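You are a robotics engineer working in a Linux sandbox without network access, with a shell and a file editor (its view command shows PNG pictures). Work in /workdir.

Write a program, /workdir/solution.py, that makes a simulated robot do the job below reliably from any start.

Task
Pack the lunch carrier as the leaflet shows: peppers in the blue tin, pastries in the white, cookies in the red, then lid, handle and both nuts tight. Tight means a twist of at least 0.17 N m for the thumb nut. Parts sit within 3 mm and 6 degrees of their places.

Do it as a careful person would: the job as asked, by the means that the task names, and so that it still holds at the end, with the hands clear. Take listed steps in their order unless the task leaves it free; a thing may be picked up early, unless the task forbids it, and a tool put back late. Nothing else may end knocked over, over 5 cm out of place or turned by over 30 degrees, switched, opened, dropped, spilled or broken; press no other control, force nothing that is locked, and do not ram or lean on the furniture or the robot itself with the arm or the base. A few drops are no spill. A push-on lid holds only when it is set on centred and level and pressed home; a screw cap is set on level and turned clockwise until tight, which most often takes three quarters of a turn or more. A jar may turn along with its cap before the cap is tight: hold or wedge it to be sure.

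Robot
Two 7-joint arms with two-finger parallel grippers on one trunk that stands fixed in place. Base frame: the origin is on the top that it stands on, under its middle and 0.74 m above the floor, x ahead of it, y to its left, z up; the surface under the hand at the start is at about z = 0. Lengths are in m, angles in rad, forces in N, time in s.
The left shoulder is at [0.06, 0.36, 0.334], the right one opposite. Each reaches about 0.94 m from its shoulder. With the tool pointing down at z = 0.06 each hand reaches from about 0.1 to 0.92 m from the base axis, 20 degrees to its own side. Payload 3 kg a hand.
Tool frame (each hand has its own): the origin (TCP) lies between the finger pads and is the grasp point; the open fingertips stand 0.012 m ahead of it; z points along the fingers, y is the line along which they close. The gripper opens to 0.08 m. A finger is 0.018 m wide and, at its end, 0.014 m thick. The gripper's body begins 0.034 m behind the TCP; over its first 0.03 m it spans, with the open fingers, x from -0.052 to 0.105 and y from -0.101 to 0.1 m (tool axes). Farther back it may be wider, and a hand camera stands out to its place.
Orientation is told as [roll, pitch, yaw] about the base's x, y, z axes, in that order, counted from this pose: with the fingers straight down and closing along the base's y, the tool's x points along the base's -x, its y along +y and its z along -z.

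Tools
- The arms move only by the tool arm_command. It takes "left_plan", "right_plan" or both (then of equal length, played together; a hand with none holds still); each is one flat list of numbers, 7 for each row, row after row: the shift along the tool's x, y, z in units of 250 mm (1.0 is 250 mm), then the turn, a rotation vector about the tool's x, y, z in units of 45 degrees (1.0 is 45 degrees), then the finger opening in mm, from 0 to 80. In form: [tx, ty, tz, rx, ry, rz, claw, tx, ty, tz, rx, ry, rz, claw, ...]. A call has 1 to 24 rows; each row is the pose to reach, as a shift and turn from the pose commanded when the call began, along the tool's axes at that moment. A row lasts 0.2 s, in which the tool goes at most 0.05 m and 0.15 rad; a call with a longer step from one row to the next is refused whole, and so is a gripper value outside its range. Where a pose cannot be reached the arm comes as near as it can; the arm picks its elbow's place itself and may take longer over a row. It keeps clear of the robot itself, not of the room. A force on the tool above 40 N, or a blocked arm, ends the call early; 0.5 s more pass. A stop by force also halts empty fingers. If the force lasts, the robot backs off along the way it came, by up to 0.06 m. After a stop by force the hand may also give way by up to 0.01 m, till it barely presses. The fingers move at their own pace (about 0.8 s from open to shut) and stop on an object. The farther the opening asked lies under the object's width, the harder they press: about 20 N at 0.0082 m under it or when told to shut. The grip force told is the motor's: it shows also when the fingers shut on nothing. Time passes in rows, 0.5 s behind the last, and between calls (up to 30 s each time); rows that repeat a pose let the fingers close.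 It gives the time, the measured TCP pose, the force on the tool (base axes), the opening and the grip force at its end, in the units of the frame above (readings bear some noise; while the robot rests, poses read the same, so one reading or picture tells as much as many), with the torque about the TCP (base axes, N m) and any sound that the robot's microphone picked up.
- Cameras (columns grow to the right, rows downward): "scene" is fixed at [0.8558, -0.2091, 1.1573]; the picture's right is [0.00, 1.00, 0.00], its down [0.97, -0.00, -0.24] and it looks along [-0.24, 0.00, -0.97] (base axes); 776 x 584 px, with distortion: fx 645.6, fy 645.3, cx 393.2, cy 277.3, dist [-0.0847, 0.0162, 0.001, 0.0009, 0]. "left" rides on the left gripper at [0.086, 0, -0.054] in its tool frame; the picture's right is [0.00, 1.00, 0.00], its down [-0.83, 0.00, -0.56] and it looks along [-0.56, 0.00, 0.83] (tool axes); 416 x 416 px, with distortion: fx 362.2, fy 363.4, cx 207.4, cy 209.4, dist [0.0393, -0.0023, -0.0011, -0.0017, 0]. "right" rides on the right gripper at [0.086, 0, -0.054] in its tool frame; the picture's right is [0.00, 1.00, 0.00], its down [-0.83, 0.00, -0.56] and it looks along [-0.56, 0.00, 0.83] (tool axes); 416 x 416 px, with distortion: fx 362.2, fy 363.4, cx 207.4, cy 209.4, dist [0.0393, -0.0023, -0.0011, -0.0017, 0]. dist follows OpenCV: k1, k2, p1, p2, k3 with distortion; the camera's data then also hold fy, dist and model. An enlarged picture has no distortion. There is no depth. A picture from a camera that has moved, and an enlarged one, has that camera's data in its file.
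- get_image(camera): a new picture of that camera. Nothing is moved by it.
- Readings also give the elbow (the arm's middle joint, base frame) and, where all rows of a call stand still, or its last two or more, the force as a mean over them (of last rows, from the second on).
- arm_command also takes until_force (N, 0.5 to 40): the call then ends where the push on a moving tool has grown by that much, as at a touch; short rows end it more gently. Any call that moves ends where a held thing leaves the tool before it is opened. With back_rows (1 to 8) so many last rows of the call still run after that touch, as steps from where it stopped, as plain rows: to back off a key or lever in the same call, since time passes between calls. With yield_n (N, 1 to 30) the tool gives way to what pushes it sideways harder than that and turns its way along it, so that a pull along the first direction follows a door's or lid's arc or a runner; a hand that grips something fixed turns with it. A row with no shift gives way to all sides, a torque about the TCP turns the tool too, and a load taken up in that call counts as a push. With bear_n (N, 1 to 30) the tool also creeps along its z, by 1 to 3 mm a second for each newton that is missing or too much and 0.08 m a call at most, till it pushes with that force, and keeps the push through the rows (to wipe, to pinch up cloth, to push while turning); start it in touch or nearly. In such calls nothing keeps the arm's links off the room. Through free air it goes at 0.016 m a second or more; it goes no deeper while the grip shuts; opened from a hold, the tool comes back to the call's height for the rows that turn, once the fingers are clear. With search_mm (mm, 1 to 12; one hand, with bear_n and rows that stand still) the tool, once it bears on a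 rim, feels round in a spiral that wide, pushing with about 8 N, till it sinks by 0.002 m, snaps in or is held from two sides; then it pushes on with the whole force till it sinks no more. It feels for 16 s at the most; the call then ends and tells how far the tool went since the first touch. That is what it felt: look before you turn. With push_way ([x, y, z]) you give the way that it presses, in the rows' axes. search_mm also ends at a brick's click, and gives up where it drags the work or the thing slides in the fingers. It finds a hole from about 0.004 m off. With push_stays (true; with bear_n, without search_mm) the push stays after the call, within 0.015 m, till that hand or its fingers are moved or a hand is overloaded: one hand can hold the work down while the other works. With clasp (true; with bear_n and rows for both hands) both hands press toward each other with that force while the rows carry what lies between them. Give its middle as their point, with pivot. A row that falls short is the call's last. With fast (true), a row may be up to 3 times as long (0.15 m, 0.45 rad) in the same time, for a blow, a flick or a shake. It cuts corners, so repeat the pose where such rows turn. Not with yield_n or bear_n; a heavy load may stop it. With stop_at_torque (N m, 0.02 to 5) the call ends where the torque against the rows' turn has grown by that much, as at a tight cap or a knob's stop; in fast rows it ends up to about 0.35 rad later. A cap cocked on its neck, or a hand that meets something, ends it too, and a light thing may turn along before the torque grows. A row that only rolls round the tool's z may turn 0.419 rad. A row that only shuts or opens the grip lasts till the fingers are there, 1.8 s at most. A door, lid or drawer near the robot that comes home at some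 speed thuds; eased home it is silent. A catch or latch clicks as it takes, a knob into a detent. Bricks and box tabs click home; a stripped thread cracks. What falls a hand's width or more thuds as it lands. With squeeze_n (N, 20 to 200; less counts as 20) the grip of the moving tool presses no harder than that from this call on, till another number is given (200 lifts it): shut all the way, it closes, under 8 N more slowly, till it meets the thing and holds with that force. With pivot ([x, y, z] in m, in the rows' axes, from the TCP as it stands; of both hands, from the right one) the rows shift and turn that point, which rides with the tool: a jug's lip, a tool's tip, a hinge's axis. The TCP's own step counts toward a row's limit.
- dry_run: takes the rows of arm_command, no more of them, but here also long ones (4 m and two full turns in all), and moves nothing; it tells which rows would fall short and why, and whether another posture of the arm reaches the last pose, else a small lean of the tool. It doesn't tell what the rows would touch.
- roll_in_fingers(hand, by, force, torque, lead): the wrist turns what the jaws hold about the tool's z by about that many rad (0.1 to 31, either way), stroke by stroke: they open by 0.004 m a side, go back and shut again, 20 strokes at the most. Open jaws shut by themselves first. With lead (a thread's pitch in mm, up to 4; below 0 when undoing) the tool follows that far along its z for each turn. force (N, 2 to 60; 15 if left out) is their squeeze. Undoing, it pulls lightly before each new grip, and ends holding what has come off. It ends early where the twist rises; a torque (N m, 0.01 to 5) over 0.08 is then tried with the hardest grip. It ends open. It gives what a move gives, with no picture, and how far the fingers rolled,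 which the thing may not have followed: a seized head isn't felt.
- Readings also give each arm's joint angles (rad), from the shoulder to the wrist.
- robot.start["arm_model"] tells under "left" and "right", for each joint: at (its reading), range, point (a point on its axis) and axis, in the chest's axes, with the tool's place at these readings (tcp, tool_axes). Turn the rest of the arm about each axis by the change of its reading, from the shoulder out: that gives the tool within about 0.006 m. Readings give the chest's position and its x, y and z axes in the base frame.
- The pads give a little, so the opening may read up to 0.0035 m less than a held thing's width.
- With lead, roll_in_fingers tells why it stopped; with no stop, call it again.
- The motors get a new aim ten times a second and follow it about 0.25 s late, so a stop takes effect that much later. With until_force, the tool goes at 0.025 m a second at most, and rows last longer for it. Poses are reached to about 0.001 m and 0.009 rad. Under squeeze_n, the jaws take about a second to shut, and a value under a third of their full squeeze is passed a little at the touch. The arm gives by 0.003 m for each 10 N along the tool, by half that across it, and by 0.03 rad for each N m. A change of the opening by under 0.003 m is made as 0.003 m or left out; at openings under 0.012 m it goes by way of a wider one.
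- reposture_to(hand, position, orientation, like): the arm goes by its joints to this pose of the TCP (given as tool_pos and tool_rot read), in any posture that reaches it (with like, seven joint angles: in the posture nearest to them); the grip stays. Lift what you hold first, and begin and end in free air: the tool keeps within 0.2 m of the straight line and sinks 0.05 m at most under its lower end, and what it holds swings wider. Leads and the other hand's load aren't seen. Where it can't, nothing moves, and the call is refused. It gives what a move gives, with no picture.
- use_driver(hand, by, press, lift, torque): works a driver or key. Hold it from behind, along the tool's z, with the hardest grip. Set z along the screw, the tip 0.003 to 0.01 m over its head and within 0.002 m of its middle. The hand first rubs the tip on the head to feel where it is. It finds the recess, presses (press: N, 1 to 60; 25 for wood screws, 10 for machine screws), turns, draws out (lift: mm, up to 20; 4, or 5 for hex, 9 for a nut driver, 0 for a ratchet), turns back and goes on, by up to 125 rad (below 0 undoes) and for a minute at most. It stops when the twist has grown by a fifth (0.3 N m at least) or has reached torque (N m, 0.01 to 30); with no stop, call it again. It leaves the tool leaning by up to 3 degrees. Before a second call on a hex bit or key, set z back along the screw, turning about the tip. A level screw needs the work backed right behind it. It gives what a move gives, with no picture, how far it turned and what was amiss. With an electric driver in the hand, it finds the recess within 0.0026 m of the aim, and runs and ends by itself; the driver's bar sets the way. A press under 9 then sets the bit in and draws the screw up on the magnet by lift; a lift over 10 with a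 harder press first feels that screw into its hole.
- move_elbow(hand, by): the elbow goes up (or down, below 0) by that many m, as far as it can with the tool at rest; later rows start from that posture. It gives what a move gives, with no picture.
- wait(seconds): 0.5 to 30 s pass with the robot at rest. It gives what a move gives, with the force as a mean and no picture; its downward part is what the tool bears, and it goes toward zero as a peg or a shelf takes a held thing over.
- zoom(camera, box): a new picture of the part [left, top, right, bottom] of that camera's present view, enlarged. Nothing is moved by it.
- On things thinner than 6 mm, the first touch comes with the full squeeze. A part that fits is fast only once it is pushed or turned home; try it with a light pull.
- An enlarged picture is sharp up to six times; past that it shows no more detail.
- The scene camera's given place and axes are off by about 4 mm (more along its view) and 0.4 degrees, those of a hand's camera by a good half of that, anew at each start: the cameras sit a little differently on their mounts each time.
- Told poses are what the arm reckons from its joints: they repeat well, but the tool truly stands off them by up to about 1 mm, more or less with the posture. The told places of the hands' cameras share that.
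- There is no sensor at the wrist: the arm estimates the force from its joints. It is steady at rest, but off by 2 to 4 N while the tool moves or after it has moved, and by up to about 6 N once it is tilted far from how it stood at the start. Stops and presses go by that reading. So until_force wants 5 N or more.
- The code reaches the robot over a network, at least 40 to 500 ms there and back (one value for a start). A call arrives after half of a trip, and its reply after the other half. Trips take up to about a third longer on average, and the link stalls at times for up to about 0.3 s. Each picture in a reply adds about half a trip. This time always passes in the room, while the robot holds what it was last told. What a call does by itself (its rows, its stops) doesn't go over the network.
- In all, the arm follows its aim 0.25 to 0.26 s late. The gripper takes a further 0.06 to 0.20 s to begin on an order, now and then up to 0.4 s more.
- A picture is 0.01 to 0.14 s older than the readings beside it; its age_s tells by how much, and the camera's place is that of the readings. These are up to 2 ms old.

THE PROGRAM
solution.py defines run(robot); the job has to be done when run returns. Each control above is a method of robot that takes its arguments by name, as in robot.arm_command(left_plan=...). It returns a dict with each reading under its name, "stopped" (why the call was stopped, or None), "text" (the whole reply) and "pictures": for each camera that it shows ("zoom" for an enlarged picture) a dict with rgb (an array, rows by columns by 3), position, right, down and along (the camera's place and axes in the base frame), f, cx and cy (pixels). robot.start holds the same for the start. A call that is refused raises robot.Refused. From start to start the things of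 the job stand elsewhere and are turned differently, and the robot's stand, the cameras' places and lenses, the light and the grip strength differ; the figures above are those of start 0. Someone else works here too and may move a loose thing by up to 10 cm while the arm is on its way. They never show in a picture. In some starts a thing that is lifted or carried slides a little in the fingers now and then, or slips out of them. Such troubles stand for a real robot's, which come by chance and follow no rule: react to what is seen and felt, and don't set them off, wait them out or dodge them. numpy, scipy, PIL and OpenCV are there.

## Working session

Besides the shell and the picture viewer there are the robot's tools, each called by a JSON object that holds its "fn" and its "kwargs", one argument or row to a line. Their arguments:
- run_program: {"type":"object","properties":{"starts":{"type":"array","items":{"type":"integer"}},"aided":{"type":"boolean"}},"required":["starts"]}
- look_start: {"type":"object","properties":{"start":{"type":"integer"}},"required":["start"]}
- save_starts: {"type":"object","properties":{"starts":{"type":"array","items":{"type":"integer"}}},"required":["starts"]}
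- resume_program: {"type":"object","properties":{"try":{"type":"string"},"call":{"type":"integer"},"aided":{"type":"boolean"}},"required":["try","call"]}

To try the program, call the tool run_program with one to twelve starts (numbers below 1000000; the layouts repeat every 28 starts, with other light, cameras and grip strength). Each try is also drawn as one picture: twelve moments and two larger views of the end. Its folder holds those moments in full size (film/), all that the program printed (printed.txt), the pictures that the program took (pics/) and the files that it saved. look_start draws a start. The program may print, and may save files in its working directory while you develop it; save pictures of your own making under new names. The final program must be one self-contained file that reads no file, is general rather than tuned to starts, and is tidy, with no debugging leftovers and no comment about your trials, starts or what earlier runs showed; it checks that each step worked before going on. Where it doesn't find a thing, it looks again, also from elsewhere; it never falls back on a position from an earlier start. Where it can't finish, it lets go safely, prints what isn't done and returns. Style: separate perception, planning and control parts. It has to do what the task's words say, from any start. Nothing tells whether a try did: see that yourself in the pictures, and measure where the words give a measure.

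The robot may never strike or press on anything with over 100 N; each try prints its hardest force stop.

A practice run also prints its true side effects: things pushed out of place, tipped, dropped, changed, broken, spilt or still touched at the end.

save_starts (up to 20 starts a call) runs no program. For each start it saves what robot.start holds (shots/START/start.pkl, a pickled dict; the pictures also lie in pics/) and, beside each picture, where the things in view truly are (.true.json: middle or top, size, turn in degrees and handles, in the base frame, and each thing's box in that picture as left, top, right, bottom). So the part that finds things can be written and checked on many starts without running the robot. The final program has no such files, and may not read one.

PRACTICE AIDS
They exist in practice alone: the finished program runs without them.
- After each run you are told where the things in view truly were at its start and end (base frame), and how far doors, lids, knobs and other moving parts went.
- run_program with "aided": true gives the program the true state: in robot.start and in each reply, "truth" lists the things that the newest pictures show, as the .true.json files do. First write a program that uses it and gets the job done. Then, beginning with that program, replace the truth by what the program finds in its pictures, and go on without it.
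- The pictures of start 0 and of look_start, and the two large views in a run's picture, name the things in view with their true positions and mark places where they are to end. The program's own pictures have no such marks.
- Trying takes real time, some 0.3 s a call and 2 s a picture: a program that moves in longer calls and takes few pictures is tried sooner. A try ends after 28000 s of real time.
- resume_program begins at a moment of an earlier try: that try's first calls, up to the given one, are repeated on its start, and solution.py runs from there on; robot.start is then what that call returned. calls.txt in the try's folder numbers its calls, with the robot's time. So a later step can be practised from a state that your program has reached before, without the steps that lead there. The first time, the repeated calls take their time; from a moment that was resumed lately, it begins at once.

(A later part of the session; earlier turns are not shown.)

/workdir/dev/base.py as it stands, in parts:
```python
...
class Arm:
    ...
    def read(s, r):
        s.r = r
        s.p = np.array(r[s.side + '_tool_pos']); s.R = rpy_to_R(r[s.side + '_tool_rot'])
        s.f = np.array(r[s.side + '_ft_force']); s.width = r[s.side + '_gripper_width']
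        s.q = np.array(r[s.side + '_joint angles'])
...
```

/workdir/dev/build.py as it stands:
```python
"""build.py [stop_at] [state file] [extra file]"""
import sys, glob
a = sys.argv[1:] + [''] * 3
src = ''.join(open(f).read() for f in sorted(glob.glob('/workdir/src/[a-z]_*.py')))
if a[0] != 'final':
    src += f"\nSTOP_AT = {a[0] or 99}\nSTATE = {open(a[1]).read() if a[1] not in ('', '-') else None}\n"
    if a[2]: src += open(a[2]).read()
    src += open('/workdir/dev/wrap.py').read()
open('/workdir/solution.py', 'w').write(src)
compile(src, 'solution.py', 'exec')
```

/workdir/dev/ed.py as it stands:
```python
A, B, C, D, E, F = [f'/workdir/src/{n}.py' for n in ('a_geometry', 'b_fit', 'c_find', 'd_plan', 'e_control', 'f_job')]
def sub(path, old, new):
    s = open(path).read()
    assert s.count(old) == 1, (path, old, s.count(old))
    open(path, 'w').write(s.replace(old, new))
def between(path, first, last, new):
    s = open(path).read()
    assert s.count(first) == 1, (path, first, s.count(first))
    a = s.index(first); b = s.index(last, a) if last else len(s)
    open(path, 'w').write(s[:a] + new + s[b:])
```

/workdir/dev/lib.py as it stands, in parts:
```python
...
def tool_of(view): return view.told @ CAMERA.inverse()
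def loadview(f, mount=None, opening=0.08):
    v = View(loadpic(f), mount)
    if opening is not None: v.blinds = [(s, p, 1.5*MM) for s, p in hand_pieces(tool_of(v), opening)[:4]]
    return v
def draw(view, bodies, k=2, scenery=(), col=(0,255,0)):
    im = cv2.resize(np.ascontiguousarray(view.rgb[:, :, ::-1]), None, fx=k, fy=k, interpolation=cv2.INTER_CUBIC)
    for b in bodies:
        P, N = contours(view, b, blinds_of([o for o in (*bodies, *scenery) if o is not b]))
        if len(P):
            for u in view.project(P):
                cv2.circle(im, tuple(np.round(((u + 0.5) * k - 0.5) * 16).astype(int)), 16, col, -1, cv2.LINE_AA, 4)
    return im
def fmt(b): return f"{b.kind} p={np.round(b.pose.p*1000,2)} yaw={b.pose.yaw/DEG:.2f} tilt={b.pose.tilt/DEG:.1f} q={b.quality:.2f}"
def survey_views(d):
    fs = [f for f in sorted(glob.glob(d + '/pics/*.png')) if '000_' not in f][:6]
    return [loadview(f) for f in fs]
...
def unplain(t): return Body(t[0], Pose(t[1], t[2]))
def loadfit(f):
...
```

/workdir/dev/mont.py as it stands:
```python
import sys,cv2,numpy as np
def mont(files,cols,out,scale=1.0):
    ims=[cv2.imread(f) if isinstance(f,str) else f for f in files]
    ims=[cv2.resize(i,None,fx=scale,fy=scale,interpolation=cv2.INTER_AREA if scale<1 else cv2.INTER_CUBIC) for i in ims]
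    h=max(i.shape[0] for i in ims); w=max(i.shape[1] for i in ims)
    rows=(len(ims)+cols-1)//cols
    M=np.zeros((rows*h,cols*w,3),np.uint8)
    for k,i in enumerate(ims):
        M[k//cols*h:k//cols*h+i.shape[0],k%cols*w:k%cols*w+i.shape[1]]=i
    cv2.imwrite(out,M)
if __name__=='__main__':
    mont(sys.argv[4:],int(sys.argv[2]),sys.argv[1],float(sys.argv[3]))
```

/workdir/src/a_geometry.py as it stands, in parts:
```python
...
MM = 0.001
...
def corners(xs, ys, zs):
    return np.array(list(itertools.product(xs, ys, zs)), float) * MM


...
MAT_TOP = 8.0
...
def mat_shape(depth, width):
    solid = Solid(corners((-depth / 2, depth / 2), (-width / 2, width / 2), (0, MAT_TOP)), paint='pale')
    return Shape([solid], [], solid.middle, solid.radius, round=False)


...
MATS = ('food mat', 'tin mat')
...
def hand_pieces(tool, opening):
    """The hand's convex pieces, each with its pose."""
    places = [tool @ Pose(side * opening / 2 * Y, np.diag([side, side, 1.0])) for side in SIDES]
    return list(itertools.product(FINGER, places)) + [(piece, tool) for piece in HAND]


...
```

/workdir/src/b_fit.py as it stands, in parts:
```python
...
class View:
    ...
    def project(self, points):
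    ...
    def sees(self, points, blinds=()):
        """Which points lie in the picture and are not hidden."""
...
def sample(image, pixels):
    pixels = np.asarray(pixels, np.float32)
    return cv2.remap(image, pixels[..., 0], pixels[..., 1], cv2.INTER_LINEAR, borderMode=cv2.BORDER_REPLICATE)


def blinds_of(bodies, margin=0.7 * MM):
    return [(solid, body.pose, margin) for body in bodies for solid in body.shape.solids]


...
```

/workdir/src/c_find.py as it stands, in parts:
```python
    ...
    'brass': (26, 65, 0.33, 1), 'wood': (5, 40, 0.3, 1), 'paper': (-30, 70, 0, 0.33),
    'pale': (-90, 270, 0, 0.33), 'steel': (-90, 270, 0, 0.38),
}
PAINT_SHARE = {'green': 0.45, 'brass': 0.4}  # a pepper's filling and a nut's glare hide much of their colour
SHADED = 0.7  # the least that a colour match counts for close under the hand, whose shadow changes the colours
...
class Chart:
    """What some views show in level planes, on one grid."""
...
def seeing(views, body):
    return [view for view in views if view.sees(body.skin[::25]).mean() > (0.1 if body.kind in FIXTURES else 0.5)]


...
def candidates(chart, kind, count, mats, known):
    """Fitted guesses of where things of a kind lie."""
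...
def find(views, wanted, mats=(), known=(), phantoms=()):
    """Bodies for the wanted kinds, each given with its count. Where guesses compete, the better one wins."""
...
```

```bash
cd /workdir; cut -c1-330 runs/031_start20/log.txt | grep -v "^[a-z]" | sed -n 12,100p
```

```text
[  18   39.1]     arm {'left_plan': 24} l [479.  500.3 359.8] h0.2 F[ 0.7 -1.5  0.6] Tz0.08 w80.0/0.1  
[  19   42.8]     arm {'right_plan': 14} r [ 478.  -260.1  243.8] h101.9 F[ 0.3 -3.7  1.8] Tz-0.12 w80.0/0.0  
[  21   46.2]     arm {'right_plan': 12} r [ 404.1 -220.9  243.7] h21.9 F[ 1.5 -0.8 -0.3] Tz0.02 w80.0/0.0  
[  23   50.3]     arm {'right_plan': 12} r [ 429.6 -142.1  244. ] h-58.0 F[ 0.3 -0.2  2.5] Tz-0.21 w80.0/0.0  
[  24   50.3]  fit002 calibrate | frame p=[ 465.1  -196.94   -0.  ] yaw=87.7 tilt=0.0 q=0.68 d=[ 1.19 -0.3  -0.  ] r=[ 0.   -0.   -0.32] slips [[-0.0, -0.1, 0.3], [0.2, 0.1, -0.1], [-0.1, 0.1, -0.0]] paint 1.00 cpu 0.6 mount [-0.16  0.89 -4.77] [-0.06  0.08  0.06]
[  24   50.3] survey -> 
[  24   50.3] stack blue tin
[  24   50.3] fetch blue tin
[  24   50.3] choose blue tin  
[  26   50.3] choose -> right pick [ 677.86 -350.64   51.  ] h76 lean 0 release [ 520.85 -199.21   55.3 ] h88 lean 0 gripcost 0.0 cpu 0.3
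[  26   50.3] pick blue tin 
[  27   74.9]     arm {'right_plan': 20} r [ 677.7 -352.1  121.1] h76.4 F[ 1.4  0.5 -0.1] Tz-0.22 w20.7/0.1  
[  28   74.9]  fit003 pick | blue tin p=[ 620.89 -337.69    0.01] yaw=79.8 tilt=0.0 q=0.44 d=[-2.76 -0.25  0.01] r=[ 0.   -0.    3.49] slips [[0.0, 0.0, -3.9]] 
[  29   78.9]     arm {'right_plan': 4, 'until_force': 6.0} r [ 674.9 -347.6   50.7] h79.6 F[ 1.6 -0.5  1.9] Tz-0.03 w20.7/0.0  
[  30   80.1]     arm {'right_plan': 1, 'squeeze_n': 200} r [ 674.9 -347.7   51. ] h79.6 F[ 2.  -0.7  2.5] Tz-0.09 w3.5/23.1  
[  31   81.2]     arm {'right_plan': 2} r [ 675.3 -348.    75.5] h79.5 F[ 0.8 -0.4 -2.4] Tz-0.16 w3.5/23.5  
[  32   81.2]  fit004 holds | blue tin p=[ 622.47 -334.97   27.8 ] yaw=79.7 tilt=1.4 q=0.78 d=[0.82 2.9  3.67] r=[-0.03 -1.06 -0.01] slips [[-1.2, -0.5, -0.8]] paint 1.00 cpu 0.2
[  32   81.2] pick -> True cpu 0.5
[  33   84.6]     arm {'right_plan': 11, 'left_plan': 11} l [374.8  50.2 362.9] h-70.1 F[ 1.4 -1.7  0. ] Tz0.02 w80.0/0.0 r [ 519.6 -203.5  225. ] h87.4 F[ 2.3 -2.3 -0.8] Tz-0.2 w3.5/23.2  
[  35   87.4]     arm {'left_plan': 9} l [633.6   4.9 363.2] h-130.1 F[-1.8 -3.7 -0.6] Tz-0.17 w80.0/0.1  
[  36   87.4] gauge right  frame
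[  36   87.4]  fit005 gauge | blue tin p=[ 464.72 -199.41  181.66] yaw=84.6 tilt=1.2 q=0.49 d=[ 0.46 -0.76  3.19] r=[-1.3   0.5  -2.98] | frame p=[ 463.71 -195.84   -0.  ] yaw=88.0 tilt=0.0 q=0.62 d=[-1.39  1.1  -0.  ] r=[0.   0.   0.31] slips [[-0.3, -1.0, 0.1], [-1.1, 1.0, 0.5]] paint 1.00 cpu 1.1
[  36   87.4] MISHAP in gauge the blue tin is not held as was thought
[  36   87.4] trouble 0 blue tin the blue tin is not held as was thought
[  37   87.4]  fit006 holds | blue tin p=[ 464.79 -197.5   179.97] yaw=87.3 tilt=0.4 q=0.83 d=[ 0.25 -0.16  1.52] r=[ 0.34  0.2  -0.27] slips [[-0.9, 0.1, -0.3]] paint 1.00 cpu 0.2
[  37   87.4] set_down right 
[  38   91.8]     arm {'right_plan': 7} r [ 675.  -350.1   70. ] h80.0 F[ 1.7  0.9 -0.1] Tz0.0 w3.5/22.3  
[  39   93.6]     arm {'right_plan': 2, 'until_force': 6.0} r [ 675.5 -349.8   51. ] h80.0 F[ 0.9 -0.8 -0.5] Tz-0.04 w3.5/22.8 l changed by as much as was asked; the commanded pose now lies on the row's line, as far along as the tool got 
[  40   94.9]     arm {'right_plan': 1} r [ 675.  -349.4   50.6] h80.0 F[ 1.1 -0.9  0.5] Tz-0.08 w21.4/0.1  
[  41   95.8]     arm {'right_plan': 1} r [ 674.1 -350.4   90. ] h80.0 F[ 1.4  0.7 -0.5] Tz-0.23 w21.4/0.0  
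[  42   97.1]     arm {'right_plan': 3} r [ 674.3 -350.1  217.7] h80.0 F[ 1.2  0.2 -0.4] Tz-0.14 w21.4/0.1  
[  42   97.1] stack white tin
[  42   97.1] fetch white tin
[  42   97.1] choose white tin  
[  44   97.1] choose -> right pick [ 635.64 -585.48   39.  ] h93 lean 0 release [ 519.47 -197.81   93.2 ] h88 lean 0 gripcost 0.0 cpu 0.3
[  44   97.1] pick white tin 
[  45   99.7]     arm {'right_plan': 6} r [ 635.3 -585.9  107.9] h93.5 F[2.7 0.  0. ] Tz-0.02 w21.4/0.0  
[  46   99.7]  fit007 pick | white tin p=[ 576.42 -585.68    0.  ] yaw=97.0 tilt=0.0 q=0.30 d=[-3.51  3.01  0.  ] r=[-0.   -0.    3.69] slips [[0.0, -0.0, -2.4]] 
[  46   99.7] inspect white tin
[  47  102.0]     arm {'right_plan': 5} r [ 562.3 -684.1  243.3] h79.8 F[ 0.4 -2.2  1.2] Tz-0.04 w21.4/0.0  
[  49  105.3]     arm {'right_plan': 12} r [ 671.6 -621.5  242.7] h160.0 F[ 0.5 -1.4  0.7] Tz-0.09 w21.4/0.0  
[  50  105.3] inspect -> white tin p=[ 576.57 -587.24    0.03] yaw=93.2 tilt=0.0 q=0.60 cpu 3.2
[  50  105.3] pick -> False cpu 3.4
[  50  105.3] choose white tin  
[  52  105.3] choose -> right pick [ 520.86 -590.37   39.03] h93 lean 0 release [ 407.94 -193.88   93.2 ] h88 lean 0 gripcost 0.0 cpu 0.4
[  52  105.3] pick white tin 
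[  53  111.6]     arm {'right_plan': 9} r [ 520.9 -590.1  108.5] h93.1 F[ 1.9 -3.1  4.2] Tz-0.28 w21.4/0.0  
[  54  111.6]  fit008 pick | white tin p=[ 576.78 -585.92    0.  ] yaw=90.0 tilt=0.0 q=0.32 d=[ 0.21  1.32 -0.02] r=[-0.   -0.   -3.25] slips [[-0.0, -0.0, -2.4]] 
[  54  111.6] inspect white tin
[  55  113.8]     arm {'right_plan': 4} r [ 559.7 -682.7  243.2] h80.0 F[1.8 1.1 1. ] Tz-0.13 w21.4/0.0  
[  57  117.1]     arm {'right_plan': 12} r [ 667.6 -620.8  242.9] h160.0 F[ 0.1  0.2 -0.8] Tz-0.16 w21.4/0.0  
[  58  117.1] inspect -> white tin p=[ 576.66 -587.34    0.03] yaw=93.2 tilt=0.0 q=0.60 cpu 2.2
[  58  117.1] pick -> False cpu 2.3
[  58  117.1] choose white tin  
[  60  117.1] choose -> right pick [ 632.37 -584.18   39.02] h93 lean 0 release [ 519.47 -197.81   93.2 ] h88 lean 0 gripcost 0.0 cpu 0.4
[  60  117.1] pick white tin 
[  61  122.5]     arm {'right_plan': 10} r [ 633.  -584.   108.8] h93.1 F[0.8 0.2 1.5] Tz-0.06 w21.4/0.1  
[  62  122.5]  fit009 pick | white tin p=[ 575.55 -586.66    0.  ] yaw=93.8 tilt=0.0 q=0.29 d=[-1.11  0.68 -0.02] r=[-0.   -0.    0.57] slips [[0.0, -0.0, -1.3]] 
[  62  122.5] inspect white tin
[  63  125.0]     arm {'right_plan': 5} r [ 559.7 -682.4  243.7] h80.3 F[ 2.6  1.5 -1.3] Tz-0.15 w21.4/0.0  
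[  65  128.3]     arm {'right_plan': 12} r [ 668.  -619.9  243.3] h160.1 F[ 0.  -1.5  2. ] Tz-0.04 w21.4/0.1  
[  66  128.3] inspect -> white tin p=[ 576.63 -587.2     0.03] yaw=93.2 tilt=0.0 q=0.60 cpu 3.0
[  66  128.3] pick -> False cpu 3.1
[  66  128.3] choose white tin  
[  68  128.3] choose -> right pick [ 632.35 -584.07   40.02] h-87 lean 16 release [ 519.47 -197.81   94.2 ] h-92 lean 16 gripcost 5.333333333333333 cpu 0.4
[  68  128.3] pick white tin 
[  69  137.6]     arm {'right_plan': 24} r [ 641.8 -593.9  144.5] h-22.4 F[ 1.3 -1.5  2.9] Tz0.14 w21.4/0.0  
[  70  140.1]     arm {'right_plan': 9} r [ 632.3 -584.3  109.9] h-86.8 F[ 1.6 -1.3  1.9] Tz-0.1 w21.4/0.1  
[  71  140.1]  fit010 pick | white tin p=[ 576.24 -588.72    0.01] yaw=94.6 tilt=0.0 q=0.54 d=[-0.39 -1.52 -0.02] r=[-0.   -0.    1.33] slips [[-0.0, 0.0, -3.7]] 
[  72  144.0]     arm {'right_plan': 4, 'until_force': 6.0} r [ 632.3 -584.5   40. ] h-85.4 F[ 1.1 -0.6  2.2] Tz-0.03 w21.4/0.1  
[  73  145.3]     arm {'right_plan': 1, 'squeeze_n': 200} r [ 632.2 -584.4   40.1] h-85.5 F[ 1.  -0.3  2.2] Tz-0.07 w4.4/22.7  
[  74  146.4]     arm {'right_plan': 2} r [ 631.8 -584.1   64.7] h-85.4 F[ 0.8 -0.6 -2.5] Tz-0.25 w4.4/23.0  
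[  75  146.4]  fit011 holds | white tin p=[ 576.46 -587.88   25.51] yaw=94.4 tilt=1.4 q=0.63 d=[ 0.21 -0.27  1.05] r=[ 1.42  0.05 -0.24] slips [[-0.7, 0.0, -0.2]] paint 1.00 cpu 0.2
[  75  146.4] pick -> True cpu 0.6
[  76  149.9]     arm {'right_plan': 11} r [ 519.2 -196.9  218.5] h-91.6 F[ 0.2 -0.9 -2.2] Tz-0.22 w4.1/23.2  
[  78  152.8]     arm {'left_plan': 9} l [373.4  50.8 363.7] h-69.8 F[ 1.4 -1.7  1.1] Tz-0.13 w80.0/0.0  
[  79  152.8] gauge right  frame
[  79  152.8]  fit012 gauge | white tin p=[ 464.14 -193.84  187.12] yaw=86.7 tilt=1.3 q=0.54 d=[0.58 2.41 7.49] r=[-1.29 -0.09 -1.12] | frame p=[ 463.16 -195.91   -0.  ] yaw=88.0 tilt=0.0 q=0.63 d=[-0.54 -0.07 -0.  ] r=[0.   0.   0.01] slips [[-1.3, 1.0, 0.9], [-0.5, -1.5, 0.3]] paint 1.00 cpu 1.3
[  79  152.8] gauge -> load in tool [ -6.6  -54.92  31.03] nominal [-11.03 -55.8   38.45] rot [-0.72  0.2   1.23] cpu 1.4
[  80  157.6]     arm {'right_plan': 4, 'until_force': 6.0} r [ 518.9 -199.   158.7] h-90.9 F[ 1.9 -1.6  0.4] Tz-0.2 w4.1/23.1  
[  81  157.6]  fit013 holds | white tin p=[ 464.33 -196.83  127.66] yaw=87.9 tilt=0.6 q=0.68 d=[ 0.27 -0.45  0.46] r=[-0.56 -0.23  0.06] slips [[-1.1, 0.1, -0.1]] paint 1.00 cpu 0.2
[  82  161.8]     arm {'right_plan': 4, 'until_force': 12.0} r [ 519.  -198.5   81.6] h-90.8 F[ 0.2 -1.7  0.6] Tz0.12 w4.1/22.8  
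[  83  162.8]     arm {'right_plan': 1} r [ 519.  -198.6   81.3] h-90.9 F[ 0.7 -1.4  1.3] Tz0.06 w21.2/0.0  
[  84  164.5]     arm {'right_plan': 4} r [ 518.5 -198.9  218.3] h-90.9 F[ 1.8 -1.9  0.4] Tz-0.19 w21.2/0.0  
[  86  167.3]     arm {'left_plan': 9} l [631.7   5.4 363.4] h-129.9 F[ 0.2 -1.2  1.3] Tz-0.1 w80.0/0.1  
[  87  167.3] confirm white tin 
[  87  167.3]  fit014 check | white tin p=[ 464.82 -194.38   49.64] yaw=89.3 tilt=2.4 q=0.13 d=[ 0.36  0.98 -4.59] r=[ 0.89 -2.19  1.28] | frame p=[ 464.76 -195.57   -0.  ] yaw=87.7 tilt=0.0 q=0.48 d=[1.59 0.34 0.  ] r=[ 0.    0.   -0.31] slips [[0.2, -0.4, -0.2], [-0.6, 0.2, -0.4]] paint 0.99 cpu 1.6
[  87  167.3] MISHAP in confirm the white tin does not sit in its place
[  87  167.3] trouble 1 white tin the white tin does not sit in its place
```

```bash
cd /workdir; for s in 20 10 17; do echo "== $s"; grep -A22 "survey ->" runs/031_start$s/log.txt | grep "mat\|leaflet\|tin\|lid\|frame" | cut -c1-100; done; ls runs/031_start20/pics | head -30; cat dev/surv.py; cat dev/det.py
```

```text
== 20
food mat p=[525.67  95.27  -0.01] yaw=-2.8 tilt=0.0 q=0.83
tin mat p=[826.12  50.6    0.  ] yaw=-3.0 tilt=0.0 q=0.61
leaflet p=[297.99  66.69   0.  ] yaw=5.3 tilt=0.0 q=0.84
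lid p=[ 389.64 -607.26    0.  ] yaw=0.0 tilt=0.0 q=0.86
red tin p=[ 384.6  -391.95    0.01] yaw=33.1 tilt=0.0 q=0.72
blue tin p=[ 623.65 -337.44    0.  ] yaw=76.3 tilt=0.0 q=0.69
white tin p=[ 579.93 -588.69    0.  ] yaw=93.3 tilt=0.0 q=0.60
frame p=[ 465.1  -196.94   -0.  ] yaw=87.7 tilt=0.0 q=0.68 cpu 30.2
[  24   50.3] stack blue tin
== 10
food mat p=[519.13 199.74  -0.  ] yaw=0.0 tilt=0.0 q=0.77
tin mat p=[169.36 153.73   0.  ] yaw=-3.1 tilt=0.0 q=0.65
lid p=[ 408.23 -464.32    0.02] yaw=0.0 tilt=0.0 q=0.83
red tin p=[ 399.91 -295.8     0.02] yaw=166.5 tilt=0.0 q=0.69
blue tin p=[ 636.66 -245.56    0.  ] yaw=45.2 tilt=0.0 q=0.68
white tin p=[ 611.19 -512.55    0.  ] yaw=147.7 tilt=0.0 q=0.60
frame p=[468.84 -79.8   -0.  ] yaw=90.1 tilt=0.0 q=0.65 cpu 75.9
[  31   79.5] stack blue tin
[  31   79.5] fetch blue tin
== 17
food mat p=[523.83 100.97  -0.01] yaw=0.1 tilt=0.0 q=0.75
tin mat p=[ 525.34 -479.57    0.  ] yaw=0.1 tilt=0.0 q=0.57
leaflet p=[341.29 117.83   0.  ] yaw=-3.2 tilt=0.0 q=0.86
lid p=[ 389.86 -564.45    8.  ] yaw=0.0 tilt=0.0 q=0.91
red tin p=[ 348.78 -366.57    5.64] yaw=145.9 tilt=7.6 q=0.72
blue tin p=[ 645.6  -345.22    8.  ] yaw=77.9 tilt=0.0 q=0.67
white tin p=[ 633.58 -554.08    8.  ] yaw=11.8 tilt=0.0 q=0.58
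frame p=[ 459.59 -164.01   -0.  ] yaw=90.5 tilt=0.0 q=0.61 cpu 31.1
[  25   48.4] stack blue tin
000_left.json
000_left.png
000_right.json
000_right.png
000_scene.json
000_scene.png
002_left.json
002_left.png
003_right.json
003_right.png
006_left.json
006_left.png
007_right.json
007_right.png
009_left.json
009_left.png
010_right.json
010_right.png
014_zoom.json
014_zoom.png
017_zoom.json
017_zoom.png
021_zoom.json
021_zoom.png
025_zoom.json
025_zoom.png
028_zoom.json
028_zoom.png
030_zoom.json
030_zoom.png
"""surv.py [regex] : re-run locate_parts on the cached surveys and compare with the truth"""
import os; os.environ['OMP_NUM_THREADS'] = os.environ['OPENBLAS_NUM_THREADS'] = '1'
import sys, re; sys.path.insert(0,'/workdir/dev')
from lib import *
cv2.setNumThreads(1)
S = pickle.load(open('/workdir/v/surveys.pkl', 'rb'))
def setup(s, more=False):
    V = [loadview(f, Pose(*s['arms']['left' if 'left' in f else 'right'][:2])) for f in s['files'] + (s['more'] if more else [])]
    for k in range(0, len(V) - 1, 2):
        for a, b in ((k, k + 1), (k + 1, k)): V[a].blinds += [(so, p, 2 * MM) for so, p in hand_pieces(tool_of(V[b]), 0.08)]
    T = Table(); T.carrier = [unplain(t) for t in s['carrier']]; T.fixtures = [unplain(t) for t in s['fixtures']]
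    return V, T
mid = lambda b: b.pose((b.shape.skin.min(0) + b.shape.skin.max(0)) / 2)
def judge(s):
    V, T = setup(s)
    t0 = time.process_time(); ok = T.locate_parts(V); out = []
    fr = [t for t in s['truth'] if t[0] == 'frame']
    truth = [t for t in s['truth'] if t[0] != 'frame' and np.linalg.norm((t[1] - (fr[0][1] if fr else T.frame.centre))[:2]) > 0.085]
    used = set()
    for k, c, yaw, tilt in truth:
        cand = [b for b in T.loose if b.kind == k and np.linalg.norm((mid(b) - c)[:2]) < 0.02]
        if not cand: out.append(f'{k} MISSING at {c} tilt {tilt}'); continue
        b = cand[0]; used.add(b); e = np.linalg.norm((mid(b) - c)[:2]) / MM
        dy = 0 if b.shape.round or b.fallen else wrap(b.pose.yaw / DEG - yaw, 180)
        if e > 6.5 or abs(dy) > 3 or abs(b.pose.tilt / DEG - tilt) > 8 or b.quality < 0.5: out.append(f"{k} err {e:.1f} yaw {dy:.1f} tilt {b.pose.tilt / DEG:.0f}/{tilt} q{b.quality:.2f}")
    out += [f'EXTRA {fmt(b)}' for b in T.loose if b not in used and b.kind != 'nut'] + [f'nut {b.pose.p[0]:.2f},{b.pose.p[1]:.2f} t{b.pose.tilt/DEG:.0f} q{b.quality:.2f}' for b in T.loose if b.kind == 'nut' and (b.quality < 0.6 or b.pose.tilt > 3*DEG)]
    return f"{s['name']} {ok} cpu {time.process_time() - t0:.0f} " + '; '.join(out)
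if __name__ == '__main__':
    from multiprocessing import Pool
    with Pool(2) as p:
        for r in p.imap(judge, [s for s in S if re.search((sys.argv + ['.'])[1], s['name'])]): print(r, flush=True)
"""state01.txt -> v/detN.pkl, and compare with the truth"""
import sys, pickle, json, glob, numpy as np
exec(''.join(open(f).read() for f in sorted(glob.glob('/workdir/src/[a-c]_*.py'))))
NAMES = {'carrier frame': 'frame', 'blue food tin': 'blue tin', 'white food tin': 'white tin', 'red food tin': 'red tin', 'stuffed pepper': 'pepper', 'coiled pastry': 'pastry', 'syrup cookie': 'cookie', 'carrier lid': 'lid', 'carrier handle': 'handle'}
for run in sys.argv[1:]:
    s = int(run.split('start')[1]) % 28
    st = eval(open(f'{run}/state01.txt').read().replace('np.float64', ''))
    pickle.dump({k: [(t[0], np.array(t[1]), np.array(t[2])) for t in v] for k, v in st['table'].items()}, open(f'/workdir/v/det{s}.pkl', 'wb'))
    bodies = [Body(t[0], Pose(t[1], t[2])) for v in st['table'].values() for t in v]
    T = json.load(open(glob.glob(f'/workdir/shots/{s}/pics/*scene.true.json')[0])); T = T if isinstance(T, list) else T.get('things', T)
    out = []
    for t in T:
        k = NAMES.get(t['name'])
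        if not k: continue
        c = [b for b in bodies if b.kind == k]
        if not c: out.append(f'{k} MISSING'); continue
        mid = lambda b: b.pose((b.shape.skin.min(0) + b.shape.skin.max(0)) / 2)
        b = min(c, key=lambda b: np.linalg.norm(mid(b) - t['centre'])); e = np.linalg.norm((mid(b) - t['centre'])[:2]) / MM
        dy = 0 if b.shape.round or b.fallen else wrap(b.pose.yaw / DEG - t['yaw'], 180)
        if e > 2.5 or abs(dy) > 2.5 or abs(b.pose.tilt / DEG - t['tilt']) > 5: out.append(f"{k} err {e:.1f} yaw {dy:.1f} tilt {b.pose.tilt / DEG:.0f}/{t['tilt']}")
    print(s, len(bodies), 'nuts', [(int(b.pose.p[0] / MM), int(b.pose.p[1] / MM), int(b.pose.tilt / DEG)) for b in bodies if b.kind == 'nut'], '; '.join(out))
```

```bash
cd /workdir; cat > /tmp/f1.py <<'E'
import sys; sys.path.insert(0,'/workdir/dev')
from lib import *
ims=[]
for d in ('031_start20','031_start10'):
    V = survey_views('/workdir/runs/'+d)
    for k in range(0,6,2):
        for a,b in ((k,k+1),(k+1,k)): V[a].blinds += [(so,p,2*MM) for so,p in hand_pieces(tool_of(V[b]),0.08)]
    ch = Chart(V)
    for kind in MATS:
        for b in candidates(ch, kind, 1, (), ()): print(d, fmt(b), len(seeing(V,b)))
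    F = find(V, dict.fromkeys(MATS,1))
    ims.append(np.hstack([draw(v,F,1) for v in V[0::2]])); ims.append(np.hstack([draw(v,F,1) for v in V[1::2]]))
cv2.imwrite('/workdir/v/a.png', np.vstack(ims))
E
python3 /tmp/f1.py
```

```text
031_start20 food mat p=[525.67  95.25  -0.01] yaw=-2.85 tilt=0.0 q=0.83 4
031_start20 food mat p=[562.3   93.63  -0.  ] yaw=-2.52 tilt=0.0 q=0.46 4
031_start20 food mat p=[ 494.5  -481.57   -0.01] yaw=3.33 tilt=0.0 q=0.48 3
031_start20 food mat p=[ 799.05 -537.44    0.  ] yaw=3.14 tilt=0.0 q=0.52 3
031_start20 tin mat p=[526.67 115.31  -0.01] yaw=-2.89 tilt=0.0 q=0.64 4
031_start20 tin mat p=[ 495.74 -500.48   -0.01] yaw=3.51 tilt=0.0 q=0.58 3
031_start20 tin mat p=[524.66  75.35  -0.01] yaw=-2.82 tilt=0.0 q=0.60 4
031_start20 tin mat p=[826.16  50.62   0.  ] yaw=-2.95 tilt=0.0 q=0.61 3
031_start10 food mat p=[517.09 197.99   0.01] yaw=-0.00 tilt=0.0 q=0.76 3
031_start10 food mat p=[562.44 198.01   0.  ] yaw=0.01 tilt=0.0 q=0.53 3
031_start10 food mat p=[ 518.66 -356.39   -0.  ] yaw=-0.15 tilt=0.0 q=0.43 3
031_start10 food mat p=[170.27 230.39   0.  ] yaw=-3.13 tilt=0.0 q=0.56 3
031_start10 tin mat p=[517.18 217.63   0.  ] yaw=-0.01 tilt=0.0 q=0.59 3
031_start10 tin mat p=[ 518.97 -376.2    -0.01] yaw=-0.07 tilt=0.0 q=0.57 3
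031_start10 tin mat p=[169.54 217.9    0.  ] yaw=-3.11 tilt=0.0 q=0.64 3
031_start10 tin mat p=[517.19 178.55   0.  ] yaw=-0.03 tilt=0.0 q=0.54 3
```

View /workdir/v/a.png

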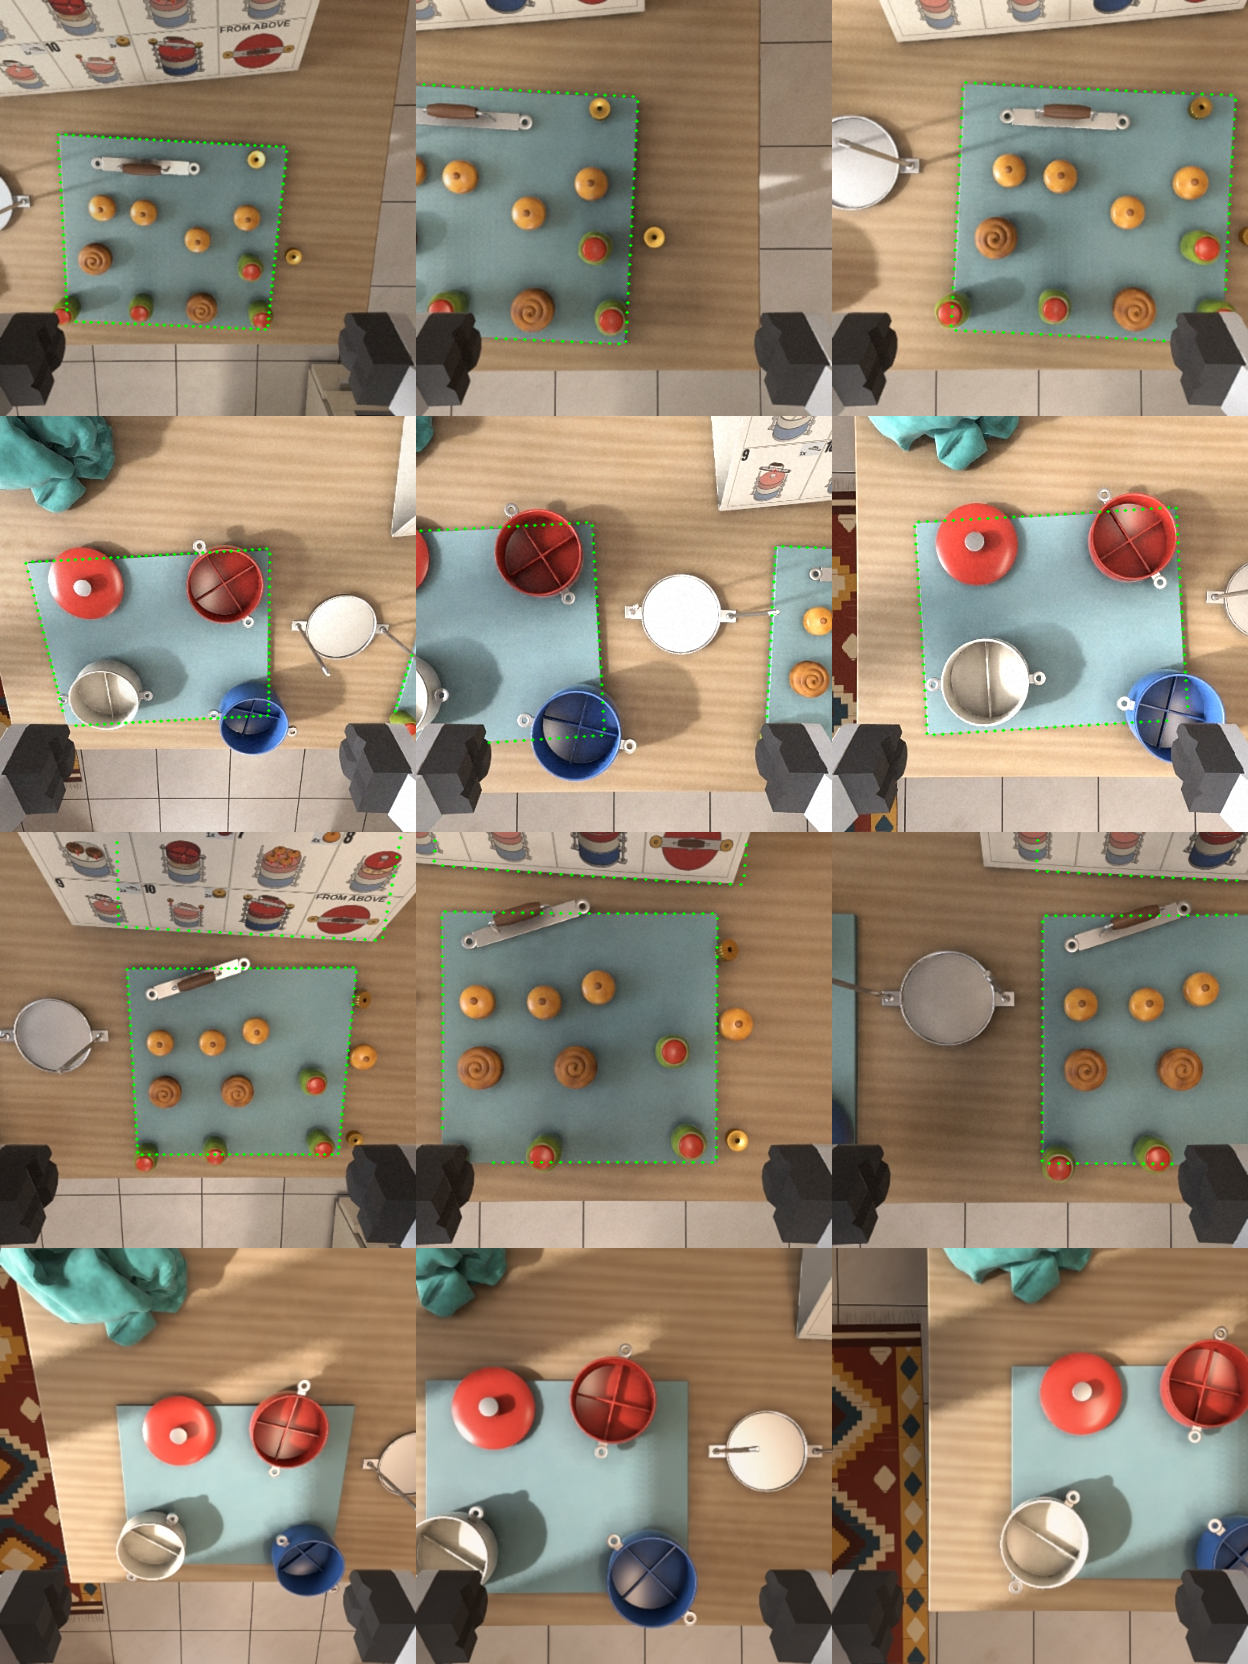

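```bash
cd /workdir; python3 dev/det.py runs/030_start47 runs/030_start49 runs/030_start51 runs/030_start52; cat > /tmp/f2.py <<'E'
import sys; sys.path.insert(0,'/workdir/dev')
from lib import *
rows=[]
def stats(v, mats, loose, name):
    for m in mats:
        pts = m.pose(corners(np.linspace(-135,135,25), np.linspace(-150,150,25), (8,)))
        ok = v.sees(pts, blinds_of(loose, 4*MM))
        if ok.sum() < 60: continue
        c = sample(v.rgb, v.project(pts[ok])[None]).astype(np.float32)/255
        h,s,val = cv2.split(cv2.cvtColor(c, cv2.COLOR_RGB2HSV))
        rows.append((np.percentile(h,10), np.median(h), np.percentile(h,90), np.percentile(s,10), np.median(s), np.percentile(s,90), np.median(val), name))
for s in range(28):
    D = pickle.load(open(f'/workdir/v/det{s}.pkl','rb')); T = {k:[unplain(t) for t in v] for k,v in D.items()}
    print(s, [(b.kind[:4], *(b.pose.p[:2]/MM).round().astype(int).tolist()) for b in T['fixtures']])
    for side in ('left','right'):
        stats(loadview(f'/workdir/shots/{s}/pics/000_{side}.png'), [b for b in T['fixtures'] if b.kind in MATS], T['loose']+T['carrier'], f'{s}{side}')
import re
for d in sorted(glob.glob('/workdir/runs/0[23]*_start*')):
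    if not os.path.exists(d+'/state01.txt'): continue
    st = eval(open(d+'/state01.txt').read().replace('np.float64','')); T = {k:[unplain(t) for t in v] for k,v in st['table'].items()}
    if int(d.split('start')[1]) < 28: continue
    for f in sorted(glob.glob(d+'/fit*_pick.pkl'))[:3]:
        stats(loadfit(f)['views'][0], [b for b in T['fixtures'] if b.kind in MATS], T['loose']+T['carrier'], f[14:-4])
rows.sort(key=lambda r:r[1])
for r in rows[:8]+rows[-6:]: print(np.round(r[:7],2), r[7])
print()
rows.sort(key=lambda r:r[4])
for r in rows[:6]+rows[-6:]: print(np.round(r[:7],2), r[7])
print(len(rows))
E
python3 /tmp/f2.py 2>&1 | tail -70
```

```text
19 21 nuts [(457, 152, 0), (413, 267, 30)] 
21 21 nuts [(637, 185, 0), (608, 263, 44)] pepper err 2.1 yaw 0.0 tilt 81/86
23 21 nuts [(612, 144, 0), (609, 265, 39)] white tin err 3.2 yaw -1.0 tilt 0/0; lid err 4.0 yaw 0.0 tilt 0/0
24 21 nuts [(448, 248, 0), (401, 199, 0)] white tin err 2.6 yaw 0.1 tilt 0/0; cookie err 2.6 yaw 0.0 tilt 5/14; handle err 160.3 yaw 0.0 tilt 97/0
0 [('food', 519, 101), ('tin ', 517, -477), ('leaf', 323, 103)]
1 [('food', 519, 99), ('tin ', 506, -470), ('leaf', 335, 75)]
2 [('food', 520, 104), ('leaf', 311, 54), ('tin ', 524, -475)]
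3 [('food', 518, 98), ('tin ', 518, -489), ('leaf', 309, 97)]
4 [('food', 519, 97), ('tin ', 526, -484), ('leaf', 297, 73)]
5 [('food', 523, 101), ('tin ', 541, -501), ('leaf', 318, 64)]
6 [('food', 519, 95), ('tin ', 503, -475), ('leaf', 317, 111)]
7 [('food', 521, 101), ('tin ', 533, -464), ('leaf', 296, 78)]
8 [('food', 519, 98), ('leaf', 315, 103), ('tin ', 527, -478)]
9 [('food', 517, 100), ('tin ', 521, -479), ('leaf', 316, 100)]
10 [('food', 517, 198), ('tin ', 519, -376), ('leaf', 318, 174)]
11 [('food', 519, 98), ('tin ', 518, -480), ('leaf', 288, 86)]
12 [('food', 518, 100), ('tin ', 518, -477), ('leaf', 301, 100)]
13 [('food', 515, 98), ('tin ', 504, -476), ('leaf', 300, 83)]
14 [('food', 522, 101), ('tin ', 522, -502), ('leaf', 296, 70)]
15 [('food', 527, 102), ('tin ', 520, -476), ('leaf', 316, 75)]
16 [('food', 522, 100), ('tin ', 505, -473), ('leaf', 344, 139)]
17 [('food', 524, 101), ('tin ', 525, -480), ('leaf', 341, 118)]
18 [('food', 520, 100), ('tin ', 509, -471), ('leaf', 312, 91)]
19 [('food', 519, 100), ('tin ', 519, -472), ('leaf', 342, 132)]
20 [('food', 526, 95), ('tin ', 496, -501), ('leaf', 298, 67)]
21 [('food', 519, 99), ('tin ', 514, -476), ('leaf', 309, 74)]
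22 [('food', 525, 101), ('tin ', 510, -506), ('leaf', 317, 107)]
23 [('food', 518, 99), ('tin ', 530, -489), ('leaf', 314, 99)]
24 [('food', 517, 98), ('tin ', 510, -506), ('leaf', 329, 100)]
25 [('food', 519, 101), ('leaf', 314, 87), ('tin ', 517, -476)]
26 [('food', 520, 97), ('tin ', 515, -480), ('leaf', 343, 75)]
27 [('food', 519, 103), ('tin ', 497, -494), ('leaf', 308, 98)]
[74.12 82.5  97.5   0.09  0.12  0.13  0.51] 23left
[ 93.27 109.09 120.     0.08   0.09   0.11   0.45] 12right
[ 95.   127.62 171.29   0.08   0.1    0.13   0.35] 029_start29/fit012_pick
[114.   128.   138.75   0.09   0.11   0.12   0.55] 8left
[ 92.48 130.   164.45   0.08   0.1    0.13   0.4 ] 029_start29/fit008_pick
[  0.   131.25 223.64   0.     0.     0.07   1.  ] 8right
[112.68 133.85 148.35   0.07   0.08   0.09   0.65] 1left
[125.45 136.36 145.71   0.08   0.08   0.1    0.56] 24left
[184.62 191.25 194.29   0.18   0.2    0.21   0.36] 029_start33/fit008_pick
[182.33 191.34 220.74   0.18   0.2    0.65   0.38] 7right
[189.31 192.   193.83   0.2    0.22   0.24   0.48] 7left
[186.67 192.   196.17   0.15   0.17   0.19   0.53] 19left
[188.42 193.13 199.45   0.17   0.19   0.22   0.45] 3right
[191.11 194.48 197.72   0.18   0.19   0.2    0.55] 19right

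[  0.   131.25 223.64   0.     0.     0.07   1.  ] 8right
[155.6  165.   172.83   0.06   0.08   0.09   0.51] 029_start30/fit012_pick
[112.68 133.85 148.35   0.07   0.08   0.09   0.65] 1left
[126.75 168.66 176.27   0.04   0.08   0.1    0.79] 030_start52/fit008_pick
[125.45 136.36 145.71   0.08   0.08   0.1    0.56] 24left
[ 93.27 109.09 120.     0.08   0.09   0.11   0.45] 12right
[191.11 194.48 197.72   0.18   0.19   0.2    0.55] 19right
[181.77 184.86 186.3    0.17   0.19   0.2    0.75] 18right
[182.33 191.34 220.74   0.18   0.2    0.65   0.38] 7right
[184.62 191.25 194.29   0.18   0.2    0.21   0.36] 029_start33/fit008_pick
[189.31 192.   193.83   0.2    0.22   0.24   0.48] 7left
[183.27 186.58 219.5    0.21   0.22   0.54   0.6 ] 27right
60
```

```bash
cd /workdir; cat dev/survcache.py; python3 - <<'E'
import sys; sys.path.insert(0,'dev')
from ed import *
sub(C, "    'pale': (-90, 270, 0, 0.33), 'steel': (-90, 270, 0, 0.38),", "    'teal': (55, 225, 0, 0.36), 'pale': (-90, 270, 0, 0.33), 'steel': (-90, 270, 0, 0.38),")
sub(C, "PAINT_SHARE = {'green': 0.45, 'brass': 0.4}  # a pepper's filling and a nut's glare hide much of their colour",
       "PAINT_SHARE = {'green': 0.45, 'brass': 0.4, 'teal': 0.45}  # a filling, glare or things on top hide much of these")
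sub(A, "(0, MAT_TOP)), paint='pale')", "(0, MAT_TOP)), paint='teal')")
E
python3 /tmp/f1.py; python3 dev/build.py 1
```

```text
"""Collect all surveys of aided runs with their truth -> v/surveys.pkl"""
import sys, re; sys.path.insert(0,'/workdir/dev')
from lib import *
NAMES = {'carrier frame': 'frame', 'blue food tin': 'blue tin', 'white food tin': 'white tin', 'red food tin': 'red tin', 'stuffed pepper': 'pepper', 'coiled pastry': 'pastry', 'syrup cookie': 'cookie', 'carrier lid': 'lid', 'carrier handle': 'handle', 'thumb nut': 'nut'}
out = []
for D in sorted(glob.glob('/workdir/runs/0[2-9][0-9]_*')):
    if not os.path.exists(D + '/state01.txt') or not os.path.getsize(D + '/truth.txt'): continue
    L = open(D + '/log.txt').read().split('\n')
    TR = [(int(l.split()[0]), eval(l.split(' ', 2)[2])) for l in open(D + '/truth.txt')]
    pics = [f for f in sorted(glob.glob(D + '/pics/*.png'), key=lambda f: int(os.path.basename(f).split('_')[0])) if 'scene' not in f and '000_' not in f]
    pos = [np.array(json.load(open(f[:-4]+'.json'))['position']) for f in pics]
    want = [(eye_pose(np.array([*t[0][0][:2], 0]), t[0][0][2], 0, t[0][0][3]*DEG) @ CAMERA).p for t in TOURS]
    firsts, seconds = ([k for k, f in enumerate(pics) if 'left' in f and np.linalg.norm(pos[k] - w) < 0.01] for w in want)
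    step, n = 1, -1
    for i, l in enumerate(L):
        m = re.search(r'===== (\d+)', l)
        if m: step = int(m.group(1))
        if re.search(r'\] survey$', l): n += 1; begin = int(l[1:5])
        if 'survey ->' in l and n < len(firsts):
            end = int(l[1:5]); st = eval(open(f'{D}/state{step:02d}.txt').read().replace('np.float64', ''))
            fs = pics[firsts[n]:firsts[n]+6]
            nxt = [k for k in seconds if firsts[n] < k < (firsts[n+1] if n + 1 < len(firsts) else 1e9)]
            T = {}
            for c, ts in TR:
                if begin < c <= end:
                    for t in ts:
                        if t[0] in NAMES and not any(k[0] == t[0] and np.linalg.norm(np.subtract(k[1], t[1])) < 0.01 for k in T): T[(t[0], tuple(t[1]))] = (NAMES[t[0]], np.array(t[1]), t[2], t[3])
            out.append(dict(name=f'{os.path.basename(D)}@{end}', files=fs, more=pics[nxt[0]:nxt[0]+6] if nxt else [], arms=st['arms'], truth=list(T.values()), carrier=st['table']['carrier'], fixtures=st['table']['fixtures']))
pickle.dump(out, open('/workdir/v/surveys.pkl', 'wb'))
print(len(out), [(s['name'], len(s['more'])) for s in out])
031_start20 food mat p=[525.67  95.25  -0.01] yaw=-2.85 tilt=0.0 q=0.83 4
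031_start20 food mat p=[562.3   93.63  -0.  ] yaw=-2.52 tilt=0.0 q=0.46 4
031_start20 food mat p=[ 494.5  -481.57   -0.01] yaw=3.33 tilt=0.0 q=0.48 3
031_start20 food mat p=[ 496.65 -518.69   -0.01] yaw=3.45 tilt=0.0 q=0.46 3
031_start20 tin mat p=[526.67 115.31  -0.01] yaw=-2.89 tilt=0.0 q=0.64 4
031_start20 tin mat p=[ 495.74 -500.48   -0.01] yaw=3.51 tilt=0.0 q=0.58 3
031_start20 tin mat p=[524.66  75.35  -0.01] yaw=-2.82 tilt=0.0 q=0.60 4
031_start20 tin mat p=[522.99  41.14  -0.  ] yaw=-2.77 tilt=0.0 q=0.42 5
031_start10 food mat p=[517.09 197.99   0.01] yaw=-0.00 tilt=0.0 q=0.76 3
031_start10 food mat p=[562.44 198.01   0.  ] yaw=0.01 tilt=0.0 q=0.53 3
031_start10 food mat p=[469.04 198.01   0.  ] yaw=-0.14 tilt=0.0 q=0.42 3
031_start10 food mat p=[ 518.66 -356.39   -0.  ] yaw=-0.15 tilt=0.0 q=0.43 3
031_start10 tin mat p=[517.18 217.63   0.  ] yaw=-0.01 tilt=0.0 q=0.59 3
031_start10 tin mat p=[ 518.97 -376.2    -0.01] yaw=-0.07 tilt=0.0 q=0.57 3
031_start10 tin mat p=[ 519.   -491.33   -0.  ] yaw=0.22 tilt=0.0 q=0.44 3
031_start10 tin mat p=[517.19 178.55   0.  ] yaw=-0.03 tilt=0.0 q=0.54 3
```

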